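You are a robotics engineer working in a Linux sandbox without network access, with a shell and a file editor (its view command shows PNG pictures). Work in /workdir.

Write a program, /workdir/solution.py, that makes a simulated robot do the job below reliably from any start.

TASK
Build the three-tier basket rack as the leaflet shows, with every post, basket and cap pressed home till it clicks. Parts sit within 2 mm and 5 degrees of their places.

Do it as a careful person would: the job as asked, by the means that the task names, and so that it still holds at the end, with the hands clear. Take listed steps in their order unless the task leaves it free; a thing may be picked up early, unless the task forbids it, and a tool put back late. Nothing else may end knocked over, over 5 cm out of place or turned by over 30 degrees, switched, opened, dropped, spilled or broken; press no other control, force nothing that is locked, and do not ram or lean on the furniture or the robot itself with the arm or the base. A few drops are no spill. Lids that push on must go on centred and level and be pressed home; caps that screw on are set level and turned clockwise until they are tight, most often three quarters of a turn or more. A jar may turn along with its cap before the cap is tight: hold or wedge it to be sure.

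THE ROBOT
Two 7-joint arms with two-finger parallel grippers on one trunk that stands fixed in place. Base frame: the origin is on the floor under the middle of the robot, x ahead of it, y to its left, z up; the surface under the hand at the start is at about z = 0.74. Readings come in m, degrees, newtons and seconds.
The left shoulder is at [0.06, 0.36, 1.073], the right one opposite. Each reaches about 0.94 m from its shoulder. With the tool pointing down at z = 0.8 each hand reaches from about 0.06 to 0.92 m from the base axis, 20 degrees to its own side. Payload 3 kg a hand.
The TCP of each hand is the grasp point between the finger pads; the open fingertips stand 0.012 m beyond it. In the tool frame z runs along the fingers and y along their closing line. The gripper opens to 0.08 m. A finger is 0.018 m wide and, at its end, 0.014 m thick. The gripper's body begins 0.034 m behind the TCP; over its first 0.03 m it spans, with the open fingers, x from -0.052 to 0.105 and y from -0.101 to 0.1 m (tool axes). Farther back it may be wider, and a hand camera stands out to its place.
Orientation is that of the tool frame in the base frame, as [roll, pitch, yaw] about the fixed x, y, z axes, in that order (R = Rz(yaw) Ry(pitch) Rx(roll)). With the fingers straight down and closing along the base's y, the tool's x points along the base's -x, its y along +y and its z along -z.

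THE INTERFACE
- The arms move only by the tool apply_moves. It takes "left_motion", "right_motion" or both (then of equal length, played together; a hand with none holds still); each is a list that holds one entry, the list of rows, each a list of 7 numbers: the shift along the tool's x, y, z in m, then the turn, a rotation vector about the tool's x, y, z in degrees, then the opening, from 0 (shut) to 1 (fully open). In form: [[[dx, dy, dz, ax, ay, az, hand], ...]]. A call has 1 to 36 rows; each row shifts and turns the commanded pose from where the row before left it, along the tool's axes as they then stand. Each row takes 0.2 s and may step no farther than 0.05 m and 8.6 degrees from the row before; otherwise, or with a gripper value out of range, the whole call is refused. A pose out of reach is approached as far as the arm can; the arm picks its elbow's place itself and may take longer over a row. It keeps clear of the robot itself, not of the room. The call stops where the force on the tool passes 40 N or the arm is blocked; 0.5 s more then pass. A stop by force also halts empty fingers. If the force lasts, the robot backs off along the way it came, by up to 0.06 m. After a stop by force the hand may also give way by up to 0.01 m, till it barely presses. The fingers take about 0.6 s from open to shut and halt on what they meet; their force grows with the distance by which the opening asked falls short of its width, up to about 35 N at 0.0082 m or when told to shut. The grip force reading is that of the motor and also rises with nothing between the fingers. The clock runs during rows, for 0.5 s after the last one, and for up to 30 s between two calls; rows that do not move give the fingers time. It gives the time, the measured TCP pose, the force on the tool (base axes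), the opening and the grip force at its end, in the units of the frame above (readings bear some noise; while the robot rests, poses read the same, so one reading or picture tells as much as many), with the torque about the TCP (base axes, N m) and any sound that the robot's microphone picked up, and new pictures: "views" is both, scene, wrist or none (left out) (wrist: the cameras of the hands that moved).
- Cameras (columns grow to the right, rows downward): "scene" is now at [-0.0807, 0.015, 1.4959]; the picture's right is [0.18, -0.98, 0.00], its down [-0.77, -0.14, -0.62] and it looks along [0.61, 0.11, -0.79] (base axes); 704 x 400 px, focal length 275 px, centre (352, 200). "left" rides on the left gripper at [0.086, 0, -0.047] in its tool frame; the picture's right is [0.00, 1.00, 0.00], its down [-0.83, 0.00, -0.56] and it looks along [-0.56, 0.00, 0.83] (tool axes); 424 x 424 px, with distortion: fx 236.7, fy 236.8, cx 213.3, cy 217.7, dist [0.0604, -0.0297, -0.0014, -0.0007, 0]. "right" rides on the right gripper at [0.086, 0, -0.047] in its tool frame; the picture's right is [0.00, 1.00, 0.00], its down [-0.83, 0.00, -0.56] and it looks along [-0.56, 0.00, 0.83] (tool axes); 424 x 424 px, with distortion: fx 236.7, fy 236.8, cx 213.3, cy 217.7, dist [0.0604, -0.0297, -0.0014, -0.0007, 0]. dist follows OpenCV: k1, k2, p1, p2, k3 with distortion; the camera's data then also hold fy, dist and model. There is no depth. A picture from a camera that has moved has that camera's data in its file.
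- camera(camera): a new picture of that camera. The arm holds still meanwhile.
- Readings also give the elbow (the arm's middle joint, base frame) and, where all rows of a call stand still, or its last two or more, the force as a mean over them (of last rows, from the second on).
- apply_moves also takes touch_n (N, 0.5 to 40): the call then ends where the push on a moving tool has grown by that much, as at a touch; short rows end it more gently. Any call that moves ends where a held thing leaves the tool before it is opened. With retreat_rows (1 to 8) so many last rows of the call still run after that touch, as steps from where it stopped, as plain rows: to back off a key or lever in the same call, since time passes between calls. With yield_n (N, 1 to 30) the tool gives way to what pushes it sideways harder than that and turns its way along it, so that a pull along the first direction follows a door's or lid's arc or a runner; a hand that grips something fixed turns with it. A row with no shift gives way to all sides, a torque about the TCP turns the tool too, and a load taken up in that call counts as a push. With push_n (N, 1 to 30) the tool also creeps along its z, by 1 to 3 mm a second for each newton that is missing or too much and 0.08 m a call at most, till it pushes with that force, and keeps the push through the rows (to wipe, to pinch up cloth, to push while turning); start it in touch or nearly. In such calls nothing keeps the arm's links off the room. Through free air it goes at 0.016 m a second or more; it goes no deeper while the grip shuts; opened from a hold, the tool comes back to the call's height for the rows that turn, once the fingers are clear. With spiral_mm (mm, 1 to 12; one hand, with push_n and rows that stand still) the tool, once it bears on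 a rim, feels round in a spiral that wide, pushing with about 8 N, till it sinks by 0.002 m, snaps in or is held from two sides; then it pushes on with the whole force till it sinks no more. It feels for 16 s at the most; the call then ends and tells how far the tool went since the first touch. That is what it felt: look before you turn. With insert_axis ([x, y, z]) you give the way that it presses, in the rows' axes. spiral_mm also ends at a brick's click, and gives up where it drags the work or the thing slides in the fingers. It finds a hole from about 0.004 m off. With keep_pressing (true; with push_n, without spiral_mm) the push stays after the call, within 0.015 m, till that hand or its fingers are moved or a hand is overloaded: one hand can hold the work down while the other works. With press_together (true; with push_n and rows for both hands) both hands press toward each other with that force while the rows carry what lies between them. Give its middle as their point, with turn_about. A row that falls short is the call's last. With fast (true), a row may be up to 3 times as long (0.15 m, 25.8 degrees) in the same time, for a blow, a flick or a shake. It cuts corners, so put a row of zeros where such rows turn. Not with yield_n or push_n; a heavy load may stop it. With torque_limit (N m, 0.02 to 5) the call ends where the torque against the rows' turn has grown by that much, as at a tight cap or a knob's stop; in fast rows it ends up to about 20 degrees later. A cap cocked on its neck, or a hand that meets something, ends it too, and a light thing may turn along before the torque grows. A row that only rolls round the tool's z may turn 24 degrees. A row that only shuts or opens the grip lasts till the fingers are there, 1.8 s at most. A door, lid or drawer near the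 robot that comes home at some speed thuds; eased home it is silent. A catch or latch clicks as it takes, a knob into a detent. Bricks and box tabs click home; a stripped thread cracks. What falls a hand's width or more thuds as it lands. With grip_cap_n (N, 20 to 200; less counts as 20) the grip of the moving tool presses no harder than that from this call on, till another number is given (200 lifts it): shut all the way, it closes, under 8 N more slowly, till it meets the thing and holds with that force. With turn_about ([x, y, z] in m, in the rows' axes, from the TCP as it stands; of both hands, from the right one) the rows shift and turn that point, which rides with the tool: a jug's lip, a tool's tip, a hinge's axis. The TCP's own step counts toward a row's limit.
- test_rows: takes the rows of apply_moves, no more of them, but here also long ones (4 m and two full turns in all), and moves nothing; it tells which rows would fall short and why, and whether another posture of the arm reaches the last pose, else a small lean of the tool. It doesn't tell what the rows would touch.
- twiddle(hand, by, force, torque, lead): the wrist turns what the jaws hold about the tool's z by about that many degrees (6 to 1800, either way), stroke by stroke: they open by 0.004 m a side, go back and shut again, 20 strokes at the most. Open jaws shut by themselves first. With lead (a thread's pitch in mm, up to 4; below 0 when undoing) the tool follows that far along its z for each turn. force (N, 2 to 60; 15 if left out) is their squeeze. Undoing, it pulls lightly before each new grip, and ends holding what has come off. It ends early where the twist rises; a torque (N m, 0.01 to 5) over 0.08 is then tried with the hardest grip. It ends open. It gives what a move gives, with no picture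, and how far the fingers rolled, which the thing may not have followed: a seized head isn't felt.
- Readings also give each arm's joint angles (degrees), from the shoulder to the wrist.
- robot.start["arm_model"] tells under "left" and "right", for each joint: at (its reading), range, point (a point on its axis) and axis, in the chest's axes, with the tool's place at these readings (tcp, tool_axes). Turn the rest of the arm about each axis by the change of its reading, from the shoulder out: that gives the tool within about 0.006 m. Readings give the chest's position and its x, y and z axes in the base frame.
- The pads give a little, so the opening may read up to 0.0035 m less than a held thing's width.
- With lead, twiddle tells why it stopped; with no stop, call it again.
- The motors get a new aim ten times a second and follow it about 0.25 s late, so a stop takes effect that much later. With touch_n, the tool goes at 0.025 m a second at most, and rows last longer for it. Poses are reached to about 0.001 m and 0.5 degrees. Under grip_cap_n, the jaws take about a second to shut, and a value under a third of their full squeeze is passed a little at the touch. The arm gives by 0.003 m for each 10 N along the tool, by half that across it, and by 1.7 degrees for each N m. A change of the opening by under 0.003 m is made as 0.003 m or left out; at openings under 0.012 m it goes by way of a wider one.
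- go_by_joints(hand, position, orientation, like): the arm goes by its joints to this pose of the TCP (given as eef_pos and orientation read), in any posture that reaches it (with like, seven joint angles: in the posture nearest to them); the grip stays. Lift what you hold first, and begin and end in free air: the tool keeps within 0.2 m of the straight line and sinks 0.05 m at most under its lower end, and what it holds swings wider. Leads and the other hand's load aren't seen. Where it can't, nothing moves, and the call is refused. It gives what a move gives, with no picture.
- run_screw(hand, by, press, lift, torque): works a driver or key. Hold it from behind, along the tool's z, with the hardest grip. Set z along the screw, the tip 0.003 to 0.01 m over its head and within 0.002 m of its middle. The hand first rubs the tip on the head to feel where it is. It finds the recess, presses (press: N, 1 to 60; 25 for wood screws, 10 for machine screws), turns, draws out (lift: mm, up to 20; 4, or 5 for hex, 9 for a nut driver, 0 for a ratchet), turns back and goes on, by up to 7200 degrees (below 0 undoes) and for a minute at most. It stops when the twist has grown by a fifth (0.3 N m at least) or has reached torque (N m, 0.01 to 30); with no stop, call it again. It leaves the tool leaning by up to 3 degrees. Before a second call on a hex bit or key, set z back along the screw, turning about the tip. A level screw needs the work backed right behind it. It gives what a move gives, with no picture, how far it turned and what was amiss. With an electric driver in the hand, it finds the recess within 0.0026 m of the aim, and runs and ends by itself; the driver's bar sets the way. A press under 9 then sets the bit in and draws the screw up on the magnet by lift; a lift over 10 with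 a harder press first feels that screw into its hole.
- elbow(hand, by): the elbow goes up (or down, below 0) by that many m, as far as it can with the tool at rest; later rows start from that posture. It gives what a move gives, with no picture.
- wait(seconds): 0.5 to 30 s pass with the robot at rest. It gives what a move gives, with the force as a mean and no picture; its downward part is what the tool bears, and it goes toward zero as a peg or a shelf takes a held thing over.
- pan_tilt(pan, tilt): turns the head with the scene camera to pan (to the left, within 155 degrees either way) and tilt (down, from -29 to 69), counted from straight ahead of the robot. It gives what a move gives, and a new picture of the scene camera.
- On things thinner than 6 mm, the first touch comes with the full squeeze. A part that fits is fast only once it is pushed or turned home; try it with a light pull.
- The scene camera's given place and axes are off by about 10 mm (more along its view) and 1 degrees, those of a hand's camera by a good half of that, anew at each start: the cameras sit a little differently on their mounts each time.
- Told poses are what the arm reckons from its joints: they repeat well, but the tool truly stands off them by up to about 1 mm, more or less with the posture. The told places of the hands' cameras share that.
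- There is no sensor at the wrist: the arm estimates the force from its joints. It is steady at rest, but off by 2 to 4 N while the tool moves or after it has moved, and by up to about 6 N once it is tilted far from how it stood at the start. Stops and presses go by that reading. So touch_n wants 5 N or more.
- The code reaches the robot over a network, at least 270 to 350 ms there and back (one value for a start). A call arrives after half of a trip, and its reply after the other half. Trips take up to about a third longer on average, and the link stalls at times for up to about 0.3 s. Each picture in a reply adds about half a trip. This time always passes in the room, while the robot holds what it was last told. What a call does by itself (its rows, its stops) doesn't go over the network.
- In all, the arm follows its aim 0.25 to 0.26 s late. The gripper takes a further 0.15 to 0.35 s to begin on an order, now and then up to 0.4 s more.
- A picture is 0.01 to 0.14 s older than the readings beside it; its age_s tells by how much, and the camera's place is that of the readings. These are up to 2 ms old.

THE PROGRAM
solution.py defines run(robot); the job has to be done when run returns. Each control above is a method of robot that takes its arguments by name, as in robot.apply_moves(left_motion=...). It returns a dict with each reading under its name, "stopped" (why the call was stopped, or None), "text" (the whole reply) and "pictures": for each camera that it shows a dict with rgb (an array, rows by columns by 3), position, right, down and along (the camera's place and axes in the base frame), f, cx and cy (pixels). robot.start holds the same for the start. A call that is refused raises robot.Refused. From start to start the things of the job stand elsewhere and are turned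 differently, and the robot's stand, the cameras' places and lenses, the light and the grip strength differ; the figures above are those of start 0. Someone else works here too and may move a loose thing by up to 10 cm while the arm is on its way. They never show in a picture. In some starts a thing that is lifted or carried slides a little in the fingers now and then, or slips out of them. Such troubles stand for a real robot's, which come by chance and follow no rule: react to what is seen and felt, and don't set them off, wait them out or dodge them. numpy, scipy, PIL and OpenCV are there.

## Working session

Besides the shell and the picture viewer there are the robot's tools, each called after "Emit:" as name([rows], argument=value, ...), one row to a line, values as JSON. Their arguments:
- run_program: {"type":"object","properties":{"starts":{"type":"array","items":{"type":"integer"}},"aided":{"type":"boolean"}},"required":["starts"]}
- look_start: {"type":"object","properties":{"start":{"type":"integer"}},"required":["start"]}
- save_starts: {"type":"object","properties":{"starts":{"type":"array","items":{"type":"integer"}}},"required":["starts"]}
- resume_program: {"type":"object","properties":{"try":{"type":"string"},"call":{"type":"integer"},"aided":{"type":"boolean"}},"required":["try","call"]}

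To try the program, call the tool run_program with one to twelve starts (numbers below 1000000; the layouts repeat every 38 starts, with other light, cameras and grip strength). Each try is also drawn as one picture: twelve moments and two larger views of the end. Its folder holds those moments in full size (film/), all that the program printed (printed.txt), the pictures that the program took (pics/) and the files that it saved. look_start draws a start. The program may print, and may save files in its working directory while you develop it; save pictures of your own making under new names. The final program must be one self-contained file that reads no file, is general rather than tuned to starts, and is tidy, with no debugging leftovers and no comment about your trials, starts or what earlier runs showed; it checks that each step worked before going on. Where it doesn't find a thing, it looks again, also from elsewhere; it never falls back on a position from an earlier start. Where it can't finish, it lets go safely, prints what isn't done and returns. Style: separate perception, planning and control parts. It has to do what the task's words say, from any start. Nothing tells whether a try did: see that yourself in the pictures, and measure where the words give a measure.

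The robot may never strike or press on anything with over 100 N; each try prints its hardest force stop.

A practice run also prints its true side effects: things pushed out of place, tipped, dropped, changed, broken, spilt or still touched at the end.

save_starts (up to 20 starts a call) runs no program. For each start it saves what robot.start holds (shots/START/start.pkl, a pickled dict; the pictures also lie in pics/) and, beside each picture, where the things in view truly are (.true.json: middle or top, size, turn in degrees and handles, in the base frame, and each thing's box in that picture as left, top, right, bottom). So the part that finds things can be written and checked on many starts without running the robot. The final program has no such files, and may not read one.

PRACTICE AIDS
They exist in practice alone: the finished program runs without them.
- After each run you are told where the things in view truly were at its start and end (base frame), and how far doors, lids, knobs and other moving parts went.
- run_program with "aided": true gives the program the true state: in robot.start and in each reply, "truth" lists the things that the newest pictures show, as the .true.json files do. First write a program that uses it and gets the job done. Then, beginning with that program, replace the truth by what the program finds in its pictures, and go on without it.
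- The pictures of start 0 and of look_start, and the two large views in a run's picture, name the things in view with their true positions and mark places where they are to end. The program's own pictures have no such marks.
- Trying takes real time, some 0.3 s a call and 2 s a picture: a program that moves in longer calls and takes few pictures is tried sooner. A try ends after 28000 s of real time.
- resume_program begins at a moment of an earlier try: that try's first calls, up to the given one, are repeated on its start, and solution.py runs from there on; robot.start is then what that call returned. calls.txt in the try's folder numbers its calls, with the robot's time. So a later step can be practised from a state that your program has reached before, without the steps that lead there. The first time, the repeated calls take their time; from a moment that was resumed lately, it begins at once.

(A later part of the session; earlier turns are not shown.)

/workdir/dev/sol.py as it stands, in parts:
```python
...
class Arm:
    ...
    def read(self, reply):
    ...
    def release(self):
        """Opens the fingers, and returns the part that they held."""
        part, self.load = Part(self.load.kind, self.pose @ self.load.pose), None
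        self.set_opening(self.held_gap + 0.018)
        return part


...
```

```bash
cd /workdir/dev; cat inject.py | cut -c1-220; cat src/11_basket.py; cd ../runs; grep -H "INJECT \(blue\|pink\|yellow\)\|TROUBLE the \(blue\|pink\|yellow\) basket slipped" */log.txt | grep -v INJECT | cut -c1-90 | awk -F/ '{print $1,$2}' | while read r rest; do echo "$r $rest | $(tail -1 $r/printed.txt | cut -c1-50)"; done
```

```text
HAZARD, DROP_MOST, STOP_AT = {'cap': .02, 'divider': .06}, {'cap': 2, 'divider': 1}, None
class Dropper:
    """Practice only: lets a carried part go at a random row of a free move."""
    def __init__(s, robot): s.robot = robot; s.arm = None; s.n = collections.Counter(); s.rng = np.random.default_rng(int(robot.start['pictures']['left']['rgb'].sum()) % 100000)
    def __getattr__(s, k): return getattr(s.robot, k)
    def apply_moves(s, **k):
        key = next(x for x in k if x.endswith('_motion')); rows = k[key][0]; load = s.arm and s.arm.load
        if not load or s.n[load.kind] >= DROP_MOST.get(load.kind, 0): return s.robot.apply_moves(**k)
        hits = [i for i, r in enumerate(rows) if np.linalg.norm(r[:3]) + np.linalg.norm(r[3:6]) / 200 > .015 and s.rng.random() < HAZARD[load.kind]]
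        if not hits: return s.robot.apply_moves(**k)
        at = max(0, hits[0] - 2); rows = rows[:at + 4]; s.n[load.kind] += 1
        for r in rows[at:]: r[6] = s.arm.held_gap / .08 + (.2 if load.kind in COLOURS else .1)
        s.robot.apply_moves(**{key: [rows]}); s.robot.apply_moves(**{key: [[[0] * 6 + rows[-1][6:]] * 4]}); r = s.robot.apply_moves(**{key: [[[0] * 7] * 3]})
        log('INJECT', load.kind, np.round(r[key[:-7] + '_eef_pos'], 3)); r['stopped'] = 'injected drop'; return r
_move, _run, _step = Arm.move, run, Builder.next_step
def move(self, *a, **k):
    self.robot.arm = self
    try: _move(self, *a, **k)
    finally: self.robot.arm = None
def step(self):
    if STOP_AT and self.world.next_kind() == STOP_AT: raise self.arms['left'].robot.Refused('stop')
    _step(self)
Arm.move, Builder.next_step = move, step
def run(robot): _run(Dropper(robot))
# ======================================================================================
# Perception: baskets
# ======================================================================================

CLOSE_FAITH = 100               # a close view shows too little outline to overrule what is expected


@dataclass
class Sighting:
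    """A basket's pose in one view, with the floor holes that gave it."""
    view: View
    pose: np.ndarray
    holes: np.ndarray
    pixels: np.ndarray


def basket_mask(view, colour):
    mask = view.coloured(colour) * view.clear
    mask = cv2.morphologyEx(mask.astype(np.uint8), cv2.MORPH_CLOSE, np.ones((7, 7)))
    return ndimage.binary_fill_holes(mask).astype(np.float32)


def overlap(view, mask, pose):
    """Intersection over union of a mask and a basket's silhouette, where the view is clear."""
    model = view.silhouette(transform(pose, BASKET_HULL)) * view.clear
    shared = float(np.vdot(model, mask))
    return shared / max(model.sum() + mask.sum() - shared, 1.0)


def basket_outlines(view, colour, floor_z):
    """Rough poses of coloured patches that have a basket's outline, as (quality, pose)."""
    labels, count = ndimage.label(basket_mask(view, colour))
    found = []
    for label in np.flatnonzero(np.bincount(labels.ravel(), minlength=2)[1:] > 1200) + 1:
        mask = (labels == label).astype(np.float32)
        points = view.on_plane(np.argwhere(mask)[::7, ::-1], floor_z + 0.035)
        (x, y), sides, angle = cv2.minAreaRect(points[:, :2].astype(np.float32) * 1000)
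        if not 100 < max(sides) < 340:
            continue

        def place(values):
            return level_frame((values[0] / 500, values[1] / 500, floor_z), values[2])

        starts = [np.array([x / 2, y / 2, angle + turn]) for turn in (0, 90)]
        fits = [minimize(lambda values: -overlap(view, mask, place(values)), start,
                         method='Nelder-Mead',
                         options={'initial_simplex': np.vstack([start, start + 6 * np.eye(3)]),
                                  'xatol': 0.5, 'fatol': 0.003, 'maxfev': 70})
                for start in starts]
        best = min(fits, key=lambda fit: fit.fun)
        seen = view.sees(transform(place(best.x), np.vstack([SOCKETS, HOLES[::12]]))).mean()
        found.append((-best.fun - 0.3 * (1 - seen), place(best.x)))
    return sorted((item for item in found if item[0] > 0.7), key=lambda item: -item[0])


def hole_centres(view, colour, pose):
    """Centres of hole-like spots, in the floor plane of a basket at this rough pose."""
    step = 0.00075
    grid = plane_grid((-0.12, -0.085), (0.12, 0.085), step)
    pixels = view.project(transform(pose, grid))
    tint = sample_pixels(view.tint(colour), pixels)
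    response = blur(tint, 0.0055 / step) - blur(tint, 0.00225 / step)
    usable = cv2.erode(sample_pixels(view.clear, pixels), np.ones((15, 15)), borderValue=0) > 0.99
    inside = sample_pixels(basket_mask(view, colour), pixels) > 0.5
    spots = peaks(response, 11, 0.008)
    spots = spots[(usable & inside)[tuple(spots.T)]]
    if len(spots) < 12:
        return np.zeros((0, 2))
    strength = response[tuple(spots.T)]
    i, j = spots[strength > 0.3 * np.median(strength[:40])].T
    middle = response[i, j]
    offsets = [0.5 * (a - b) / np.minimum(a + b - 2 * middle, -1e-9) for a, b in
               ((response[i - 1, j], response[i + 1, j]), (response[i, j - 1], response[i, j + 1]))]
    return grid[i, j, :2] + step * np.column_stack(offsets)


def grow_lattice(points, seed):
    """Numbers the points that lie on one square lattice with the seed: (chosen, indices)."""
    scaled = (points - seed) / HOLE_PITCH
    lifted = np.column_stack([scaled, np.ones(len(scaled))])
    index = scaled
    for radius in (1.5, 2.5, 3.5, 5, 8, 13, 13):
        nearest = np.round(index)
        chosen = (np.linalg.norm(index - nearest, axis=1) < (0.3 if radius < 3 else 0.2)) \
            & (np.linalg.norm(nearest, axis=1) < radius)
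        if chosen.sum() < 5 or np.linalg.matrix_rank(lifted[chosen], 0.5) < 3:
            return np.zeros(len(points), bool), nearest
        warp = cv2.findHomography(scaled[chosen], nearest[chosen])[0] if chosen.sum() > 24 else None
        if warp is None:
            index = lifted @ np.linalg.lstsq(lifted[chosen], nearest[chosen], rcond=None)[0]
        else:
            index = cv2.perspectiveTransform(scaled[None], warp)[0]
    return chosen, nearest


def holes_in_sight(view, pose, holes):
    """Which holes neither the basket's walls nor the fingers hide."""
    toward = transform(inverse(pose), view.position) - holes
    at_rim = holes + toward * (0.041 / np.maximum(toward[:, 2:], 1e-3))
    return (np.abs(at_rim[:, :2]) < [0.099, 0.057]).all(1) & view.sees(transform(pose, holes))


def solve_pose(view, pose, holes, pixels, level=False):
    """The pose near the given one that puts the holes on their pixels, and the misses."""
    if level:
        pose = level_frame(pose[:3, 3], yaw_of(pose))

    def place(values):
        return pose @ frame(values[:3], (0, 0, values[3]) if level else values[3:])

    fit = least_squares(lambda values: (view.project(transform(place(values), holes)) - pixels).ravel(),
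                        np.zeros(4 if level else 6), loss='cauchy', f_scale=0.6, x_scale=1e-3,
                        max_nfev=25)
    return place(fit.x), np.linalg.norm(fit.fun.reshape(-1, 2), axis=1)


def match_floor(view, colour, pose, expected, faith):
    """Matches the floor's holes near a rough pose.

    The outline tells which hole is which; a match at the expected pose counts `faith` holes more.
    """
    points = hole_centres(view, colour, pose)
    if len(points) < 16:
        return None
    crowd = np.array([len(near) for near in cKDTree(points).query_ball_point(points, 0.03)])
    seeds = points[np.argsort(np.linalg.norm(points, axis=1) * 100 - crowd)[:5]]
    (chosen, index), seed = max(((grow_lattice(points, seed), seed) for seed in seeds),
                                key=lambda item: item[0][0].sum())
    if chosen.sum() < 16:
        return None
    index = index[chosen] + np.round(seed / HOLE_PITCH - [0, 0.5]) + [0, 0.5]
    pixels = view.project(transform(pose, np.pad(points[chosen], ((0, 0), (0, 1)))))
    holes = np.pad(index * HOLE_PITCH, ((0, 0), (0, 1)))
    pose, misses = solve_pose(view, pose, holes, pixels)
    trust = 1 / (1 + (misses / (3 * np.median(misses))) ** 4)
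    mask = basket_mask(view, colour)
    mask *= cv2.dilate(view.silhouette(transform(pose, BASKET_HULL)), np.ones((61, 61)))
    choices = []
    for offset in itertools.product(range(-2, 3), repeat=2):
        moved = pose @ frame((*(offset * HOLE_PITCH), 0))
        same = np.abs((index - offset)[:, None] - HOLE_INDEX).sum(2) < 0.1
        missed = (holes_in_sight(view, moved, HOLES) & ~same.any(0)).sum()
        in_solid_middle = (np.abs(index - offset) < 0.6).all(1)
        stray = transform(moved @ inverse(expected), view.tool[:3, 3]) - view.tool[:3, 3]
        score = (trust @ (same.any(1) - 4.0 * in_solid_middle) - missed + 200 * overlap(view, mask, moved)
                 + faith * (np.linalg.norm(stray @ expected[:3, :2]) < 0.004))
        choices.append((score, moved, same, missed))
    global CHOICES; CHOICES = choices  #DBG
    _, pose, same, missed = max(choices, key=first)
    spot, hole = np.nonzero(same & holes_in_sight(view, pose, HOLES))
    if len(spot) < max(16, 0.8 * missed) or overlap(view, mask, pose) < 0.55 - 0.003 * faith:
        return None
    return Sighting(view, pose, HOLES[hole], pixels[spot])


def sight_basket(view, colour, guess, level=False, faith=0):
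    """The basket's exact pose, starting from a rough one; None if it is not there."""
    sighting = match_floor(view, colour, guess, guess, faith)
    sighting = sighting and match_floor(view, colour, sighting.pose, guess, faith)
    if sighting is None:
        return None
    sighting.pose, misses = solve_pose(view, sighting.pose, sighting.holes, sighting.pixels, level)
    return sighting if np.median(misses) < 1.2 or level else None


def turned_like(pose, other):
    """A level basket's pose, taken the way round that is nearer to the other pose."""
    return level_frame(pose[:3, 3], yaw_of(other) + wrap(yaw_of(pose) - yaw_of(other), 180))


def search_basket(view, colour, guess, level=False, faith=0):
    """As sight_basket, but tries the whole picture if the basket is not at the guess."""
    sighting = sight_basket(view, colour, guess, level, faith)
    if sighting is None:
        for _, pose in basket_outlines(view, colour, guess[2, 3]):
            sighting = sighting or sight_basket(view, colour, turned_like(pose, guess), level)
    return sighting


def solve_mount(sightings, floor_z, floor_doubt):
    """Hand-eye calibration from views of one basket that stands level.

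    Returns the camera's offset from its told place, the basket's pose and the mean miss in pixels.
    """
    start = sightings[0].pose

    def place(values):
        return level_frame(start[:3, 3] + values[6:9], yaw_of(start) + np.degrees(values[9]))

    def misses(values):
        offset = frame(values[:3], values[3:6])
        return np.concatenate([(s.view.project(transform(place(values), s.holes), s.view.told @ offset)
                                - s.pixels).ravel() * 0.15 for s in sightings]
                              + [values[:3] / 0.006, values[3:6] / 0.015,
                                 [(place(values)[2, 3] - floor_z) / floor_doubt]])

    fit = least_squares(misses, np.zeros(10), loss='soft_l1', x_scale=1e-3, max_nfev=40)
    return fit.x[:6], place(fit.x), np.sqrt(np.mean(fit.fun[:-7] ** 2)) / 0.15


035_start10 log.txt:  661 TROUBLE the pink basket slipped out of the fingers | Not done: cap, cap, cap, cap, divider, divider.
035_start10 log.txt:  792 TROUBLE the pink basket slipped out of the fingers | Not done: cap, cap, cap, cap, divider, divider.
035_start12 log.txt:  488 TROUBLE the pink basket slipped out of the fingers | Not done: cap, cap, cap, cap, divider, divider.
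035_start12 log.txt:  598 TROUBLE the pink basket slipped out of the fingers | Not done: cap, cap, cap, cap, divider, divider.
035_start14 log.txt:  377 TROUBLE the pink basket slipped out of the fingers | Not done: pink, post, post, post, post, yellow, ca
035_start14 log.txt:  497 TROUBLE the pink basket slipped out of the fingers | Not done: pink, post, post, post, post, yellow, ca
035_start15 log.txt:  365 TROUBLE the pink basket slipped out of the fingers | Not done: cap, cap, cap, cap, divider, divider.
035_start15 log.txt:  470 TROUBLE the pink basket slipped out of the fingers | Not done: cap, cap, cap, cap, divider, divider.
035_start15 log.txt:  759 TROUBLE the yellow basket slipped out of the fingers | Not done: cap, cap, cap, cap, divider, divider.
035_start15 log.txt:  888 TROUBLE the yellow basket slipped out of the fingers | Not done: cap, cap, cap, cap, divider, divider.
035_start17 log.txt:  363 TROUBLE the pink basket slipped out of the fingers | Not done: pink, post, post, post, post, yellow, ca
035_start18 log.txt:  185 TROUBLE the blue basket slipped out of the fingers | Not done: cap, cap, cap, cap, divider, divider.
035_start18 log.txt:  443 TROUBLE the pink basket slipped out of the fingers | Not done: cap, cap, cap, cap, divider, divider.
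035_start18 log.txt:  561 TROUBLE the pink basket slipped out of the fingers | Not done: cap, cap, cap, cap, divider, divider.
035_start18 log.txt:  981 TROUBLE the yellow basket slipped out of the fingers | Not done: cap, cap, cap, cap, divider, divider.
035_start2 log.txt:  183 TROUBLE the blue basket slipped out of the fingers | Not done: post, pink, post, post, post, post, yell
035_start21 log.txt:  335 TROUBLE the pink basket slipped out of the fingers | Not done: cap, cap, cap, cap, divider, divider.
035_start21 log.txt:  446 TROUBLE the pink basket slipped out of the fingers | Not done: cap, cap, cap, cap, divider, divider.
035_start21 log.txt:  747 TROUBLE the yellow basket slipped out of the fingers | Not done: cap, cap, cap, cap, divider, divider.
035_start3 log.txt:  167 TROUBLE the blue basket slipped out of the fingers | Not done: pink, post, post, post, post, yellow, ca
035_start3 log.txt:  526 TROUBLE the pink basket slipped out of the fingers | Not done: pink, post, post, post, post, yellow, ca
035_start3 log.txt:  638 TROUBLE the pink basket slipped out of the fingers | Not done: pink, post, post, post, post, yellow, ca
035_start5 log.txt: 1169 TROUBLE the yellow basket slipped out of the fingers | Not done: yellow, cap, cap, cap, cap, divider, div
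035_start5 log.txt: 1282 TROUBLE the yellow basket slipped out of the fingers | Not done: yellow, cap, cap, cap, cap, divider, div
035_start8 log.txt:  200 TROUBLE the blue basket slipped out of the fingers | Not done: cap, cap, cap, cap, divider, divider.
035_start8 log.txt:  589 TROUBLE the pink basket slipped out of the fingers | Not done: cap, cap, cap, cap, divider, divider.
035_start8 log.txt:  698 TROUBLE the pink basket slipped out of the fingers | Not done: cap, cap, cap, cap, divider, divider.
035_start9 log.txt:  518 TROUBLE the yellow basket slipped out of the fingers | Not done: yellow, cap, cap, cap, cap, divider, div
035_start9 log.txt:  642 TROUBLE the yellow basket slipped out of the fingers | Not done: yellow, cap, cap, cap, cap, divider, div
036_start120 log.txt:  393 TROUBLE the blue basket slipped out of the fingers | Not done: cap, divider, divider.
039_start166 log.txt:  714 TROUBLE the yellow basket slipped out of the fingers | Not done: yellow, cap, cap, cap, cap, divider, div
041_start220 log.txt:  626 TROUBLE the yellow basket slipped out of the fingers | The rack is built.
044_start238 log.txt:  546 TROUBLE the yellow basket slipped out of the fingers | The rack is built.
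045_start250 log.txt:  185 TROUBLE the blue basket slipped out of the fingers | Not done: cap, divider, divider.
```

```bash
cd /workdir/dev; cat build.py; (./py -W ignore dry.py > /tmp/dry.out 2>&1 &) ; sleep 5; grep -n "#DBG" src/* | grep -v "^[^ ]* *\(log\|dump\)(" | cut -c1-170; which pyflakes flake8 pylint vulture 2>/dev/null; python3 -c "import pyflakes" 
```

```text
import sys,glob,os
os.chdir('/workdir/dev')
src=''.join(open(f).read() for f in sorted(glob.glob('src/*.py')))
open('/workdir/dev/sol.py','w').write(src.rstrip()+'\n')
if len(sys.argv)>1:
    open('/workdir/solution.py','w').write(src.rstrip()+'\n'+''.join('\n\n'+open(f).read() for f in sys.argv[1:] if f!='final'))
src/00_head.py:71:CLOCK = 0  #DBG
src/00_head.py:72:import pickle; PICTURES = itertools.count()  #DBG
src/00_head.py:73:def plain(x): return [plain(i) for i in x] if isinstance(x, list) else (type(x).__name__, {k: plain(v) for k, v in vars(x).items()}) if hasattr(x, '__da
src/00_head.py:78:    open('log.txt', 'a').write(' '.join(['%5.0f' % CLOCK, *map(str, items)]) + '\n')  #DBG
src/00_head.py:81:def fmt(pose):  #DBG
src/00_head.py:82:    a = Rotation.from_matrix(pose[:3, :3]).as_euler('xyz', degrees=True)  #DBG
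src/00_head.py:83:    return '(%.1f %.1f %.1f | %.1f %.1f %.1f)' % (*(pose[:3, 3] * 1e3), *a)  #DBG
src/10_view.py:37:        self.number = next(PICTURES)  #DBG
src/11_basket.py:148:    global CHOICES; CHOICES = choices  #DBG
src/12_parts.py:174:    global FITS; FITS = fits  #DBG
src/30_arm.py:38:        global CLOCK; CLOCK = reply['clock']  #DBG
src/30_arm.py:39:        self.force = reply[self.name + '_ft_force']  #DBG
src/30_arm.py:40:        if reply.get('heard'): log('   heard', reply['heard'])  #DBG
src/30_arm.py:41:        if self.stopped and 'as much as was asked' not in self.stopped: log('   STOP', self.stopped, fmt(self.pose), self.gap)  #DBG
src/30_arm.py:42:        extra = [l for l in reply['text'].split('\n') if l and not l.startswith(('clock', 'left', 'right', 'chest', 'head', 'stopped', 'heard', 'truth'))
src/30_arm.py:43:        if extra and reply['clock'] > 0: log('   TEXT', str(extra)[:300])  #DBG
src/30_arm.py:55:        if 'would fall short' in verdict['text']: log('   SHORT', verdict['text'][:200], fmt(poses[0]))  #DBG
src/30_arm.py:86:            if distance > 0.002 or angle > 1: log('   off', len(poses), round(distance * 1e3, 1), round(angle, 1), fmt(self.aim), self.joints)  #DBG
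src/40_job.py:8:MOST_TROUBLES = 8  #DBG
src/40_job.py:120:            if views: dump('spot', views, world=plain(world), spot=spot, result=plain(part)); log('   spot', spot.round(3), part and (part.kind, fmt(par
src/40_job.py:341:        taker.look()  #DBG
src/40_job.py:593:    global BUILDER; BUILDER = builder  #DBGTraceback (most recent call last):
  File "<string>", line 1, in <module>
    import pyflakes
ModuleNotFoundError: No module named 'pyflakes'
```

```bash
cd /workdir/dev; sed -i '/taker.look()  #DBG/d' src/40_job.py; cat > build.py <<'EOF'
import sys,glob,os,re
os.chdir('/workdir/dev')
src=''.join(open(f).read() for f in sorted(glob.glob('src/*.py')))
open('/workdir/dev/sol.py','w').write(src.rstrip()+'\n')
clean=re.sub(r'\n{4,}','\n\n\n',''.join(l for l in src.splitlines(True) if not l.rstrip().endswith('#DBG'))).rstrip()+'\n'
open('/workdir/dev/release.py','w').write(clean)
if sys.argv[1:]==['release']:
    open('/workdir/solution.py','w').write(clean)
elif len(sys.argv)>1:
    open('/workdir/solution.py','w').write(src.rstrip()+'\n'+''.join('\n\n'+open(f).read() for f in sys.argv[1:] if f!='final'))
EOF
cat > lint.py <<'EOF'
import ast,re,collections,builtins,symtable
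s=open('/workdir/dev/release.py').read(); t=ast.parse(s); words=collections.Counter(re.findall(r'[A-Za-z_]\w*',re.sub(r'""".*?"""|#.*?\n','',s,flags=re.S)))
defs=set()
for n in ast.walk(t):
    if isinstance(n,(ast.FunctionDef,ast.ClassDef)): defs.add(n.name)
    if isinstance(n,ast.Name) and isinstance(n.ctx,ast.Store): defs.add(n.id)
    if isinstance(n,ast.Attribute) and isinstance(n.ctx,ast.Store): defs.add(n.attr)
    if isinstance(n,ast.alias): defs.add(n.asname or n.name)
print('unused',[d for d in defs if words[d]<2 and d not in('run','__init__','_')])
top=symtable.symtable(s,'x','exec'); g={x.get_name() for x in top.get_symbols() if x.is_assigned() or x.is_imported() or x.is_namespace()}
def walk(tb):
    for x in tb.get_symbols():
        if x.is_global() and x.get_name() not in g and not hasattr(builtins,x.get_name()): print('undefined',x.get_name(),tb.get_name())
    for c in tb.get_children(): walk(c)
walk(top)
for f in ast.walk(t):
    if isinstance(f,ast.FunctionDef):
        loads={n.id for n in ast.walk(f) if isinstance(n,ast.Name) and isinstance(n.ctx,ast.Load)}
        st={n.id for n in ast.walk(f) if isinstance(n,ast.Name) and isinstance(n.ctx,ast.Store)}|{a.arg for a in f.args.args}
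        u=st-loads-{'_','self'}
        if u: print('unused local',f.name,u)
L=s.splitlines(); print(len(L),'lines;',sum(len(l)>120 for l in L),'over 120; max',max(map(len,L)))
EOF
python3 build.py; python3 lint.py; awk 'length>120{print FILENAME":"FNR": "length}' src/*.py | while IFS=: read f n l; do sed -n ${n}p $f | grep -q "#DBG" || echo -n "$f:$n:$l "; done | sed 's/src\///g'
```

```text
05_world.py:131: 124 12_parts.py:54: 121 12_parts.py:59: 121 13_survey.py:65: 123 13_survey.py:154: 121 22_plans.py:48: 132 22_plans.py:65: 122 22_plans.py:89: 129 22_plans.py:102: 126 22_plans.py:112: 126 22_plans.py:140: 125 22_plans.py:143: 122 22_plans.py:158: 121 22_plans.py:182: 129 22_plans.py:233: 121 22_plans.py:252: 131 22_plans.py:275: 126 22_plans.py:319: 127 22_plans.py:320: 121 22_plans.py:332: 137 22_plans.py:470: 127 22_plans.py:474: 126 22_plans.py:494: 126 22_plans.py:670: 121 22_plans.py:671: 121 30_arm.py:50: 125 30_arm.py:171: 121 40_job.py:368: 122 Traceback (most recent call last):
  File "/workdir/dev/lint.py", line 2, in <module>
    s=open('/workdir/dev/release.py').read(); t=ast.parse(s); words=collections.Counter(re.findall(r'[A-Za-z_]\w*',re.sub(r'""".*?"""|#.*?\n','',s,flags=re.S)))
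                                                ~~~~~~~~~^^^
    return compile(source, filename, mode, flags,
                   _feature_version=feature_version, optimize=optimize)
  File "<unknown>", line 2596
    else:
    ^^^^
IndentationError: expected an indented block after 'if' statement on line 2595
```

```bash
cd /workdir/dev; ls src; wc -l src/*; tail -5 /tmp/dry.out; cat build.py; grep -n "def locate_load" -A32 src/40_job.py
```

```text
00_head.py
04_shapes.py
05_world.py
10_view.py
11_basket.py
12_parts.py
13_survey.py
20_reach.py
21_room.py
22_plans.py
30_arm.py
40_job.py
   167 src/00_head.py
    33 src/04_shapes.py
   221 src/05_world.py
   163 src/10_view.py
   200 src/11_basket.py
   296 src/12_parts.py
   287 src/13_survey.py
    77 src/20_reach.py
   111 src/21_room.py
   679 src/22_plans.py
   198 src/30_arm.py
   599 src/40_job.py
  3031 total
0 left 0 sim 607 aside 1 ho 2 raised 0 rim 1 room 0.004 left t=168 pink | reach -0.063 right t=437 cap []
1 left 0 sim 563 aside 0 ho 0 raised 0 rim 0 room -0.005 left t=177 pink | reach -0.008 left t=179 pink []
2 left 0 sim 555 aside 0 ho 0 raised 0 rim 0  []
3 left 0 sim 574 aside 1 ho 0 raised 0 rim 1  []
import sys,glob,os,re
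os.chdir('/workdir/dev')
src=''.join(open(f).read() for f in sorted(glob.glob('src/*.py')))
open('/workdir/dev/sol.py','w').write(src.rstrip()+'\n')
clean=re.sub(r'\n{4,}','\n\n\n',''.join(l for l in src.splitlines(True) if not l.rstrip().endswith('#DBG'))).rstrip()+'\n'
open('/workdir/dev/release.py','w').write(clean)
if sys.argv[1:]==['release']:
    open('/workdir/solution.py','w').write(clean)
elif len(sys.argv)>1:
    open('/workdir/solution.py','w').write(src.rstrip()+'\n'+''.join('\n\n'+open(f).read() for f in sys.argv[1:] if f!='final'))
216:    def locate_load(self, arm, view):
217-        pose = sight_load(view, arm.load)
218-        dump('load', [view], part=plain(arm.load), result=pose)  #DBG
219-        if pose is None:
220-            log('   load not seen')  #DBG
221-        else:
222-            arm.load.pose = pose
223-
224-    # ---- Picking up and putting down ----------------------------------------------------
225-
226-    def fetch(self, kind):
227-        """Gets the next part into a hand, or first one that is in the way."""
228-        world = self.world
229-        if kind == 'blue':
230-            world.site = world.rack = plan_rack_place(world)
231-            log('site', fmt(world.rack))  #DBG
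232-        self.shift_basket(plan_rack_return(world))
233-        part = choose_part(world, kind)
234-        if part is None:
235-            world.doubted.clear()
236-            raise Missing(f'no {name_of(kind)} was found')
237-        if part.kind == 'divider' and tilt_of(part.pose) > 50 and self.drag(part, plan_drag(world, part)):
238-            return
239-        for _ in range(2):
240-            if not self.shift_basket(plan_room(world, part)):
241-                break
242-        if part.kind in SPIGOTS and self.drag(part, plan_drag(world, part)):
243-            return
244-        arm, purpose = self.pick_up(part, plan_grasp)
245-        if purpose == 'hand over':
246-            arm = self.hand_over(arm)
247-        if purpose == 'set down' or (purpose, part.kind) == ('hand over', 'cap'):
248-            self.put_aside(arm)
```

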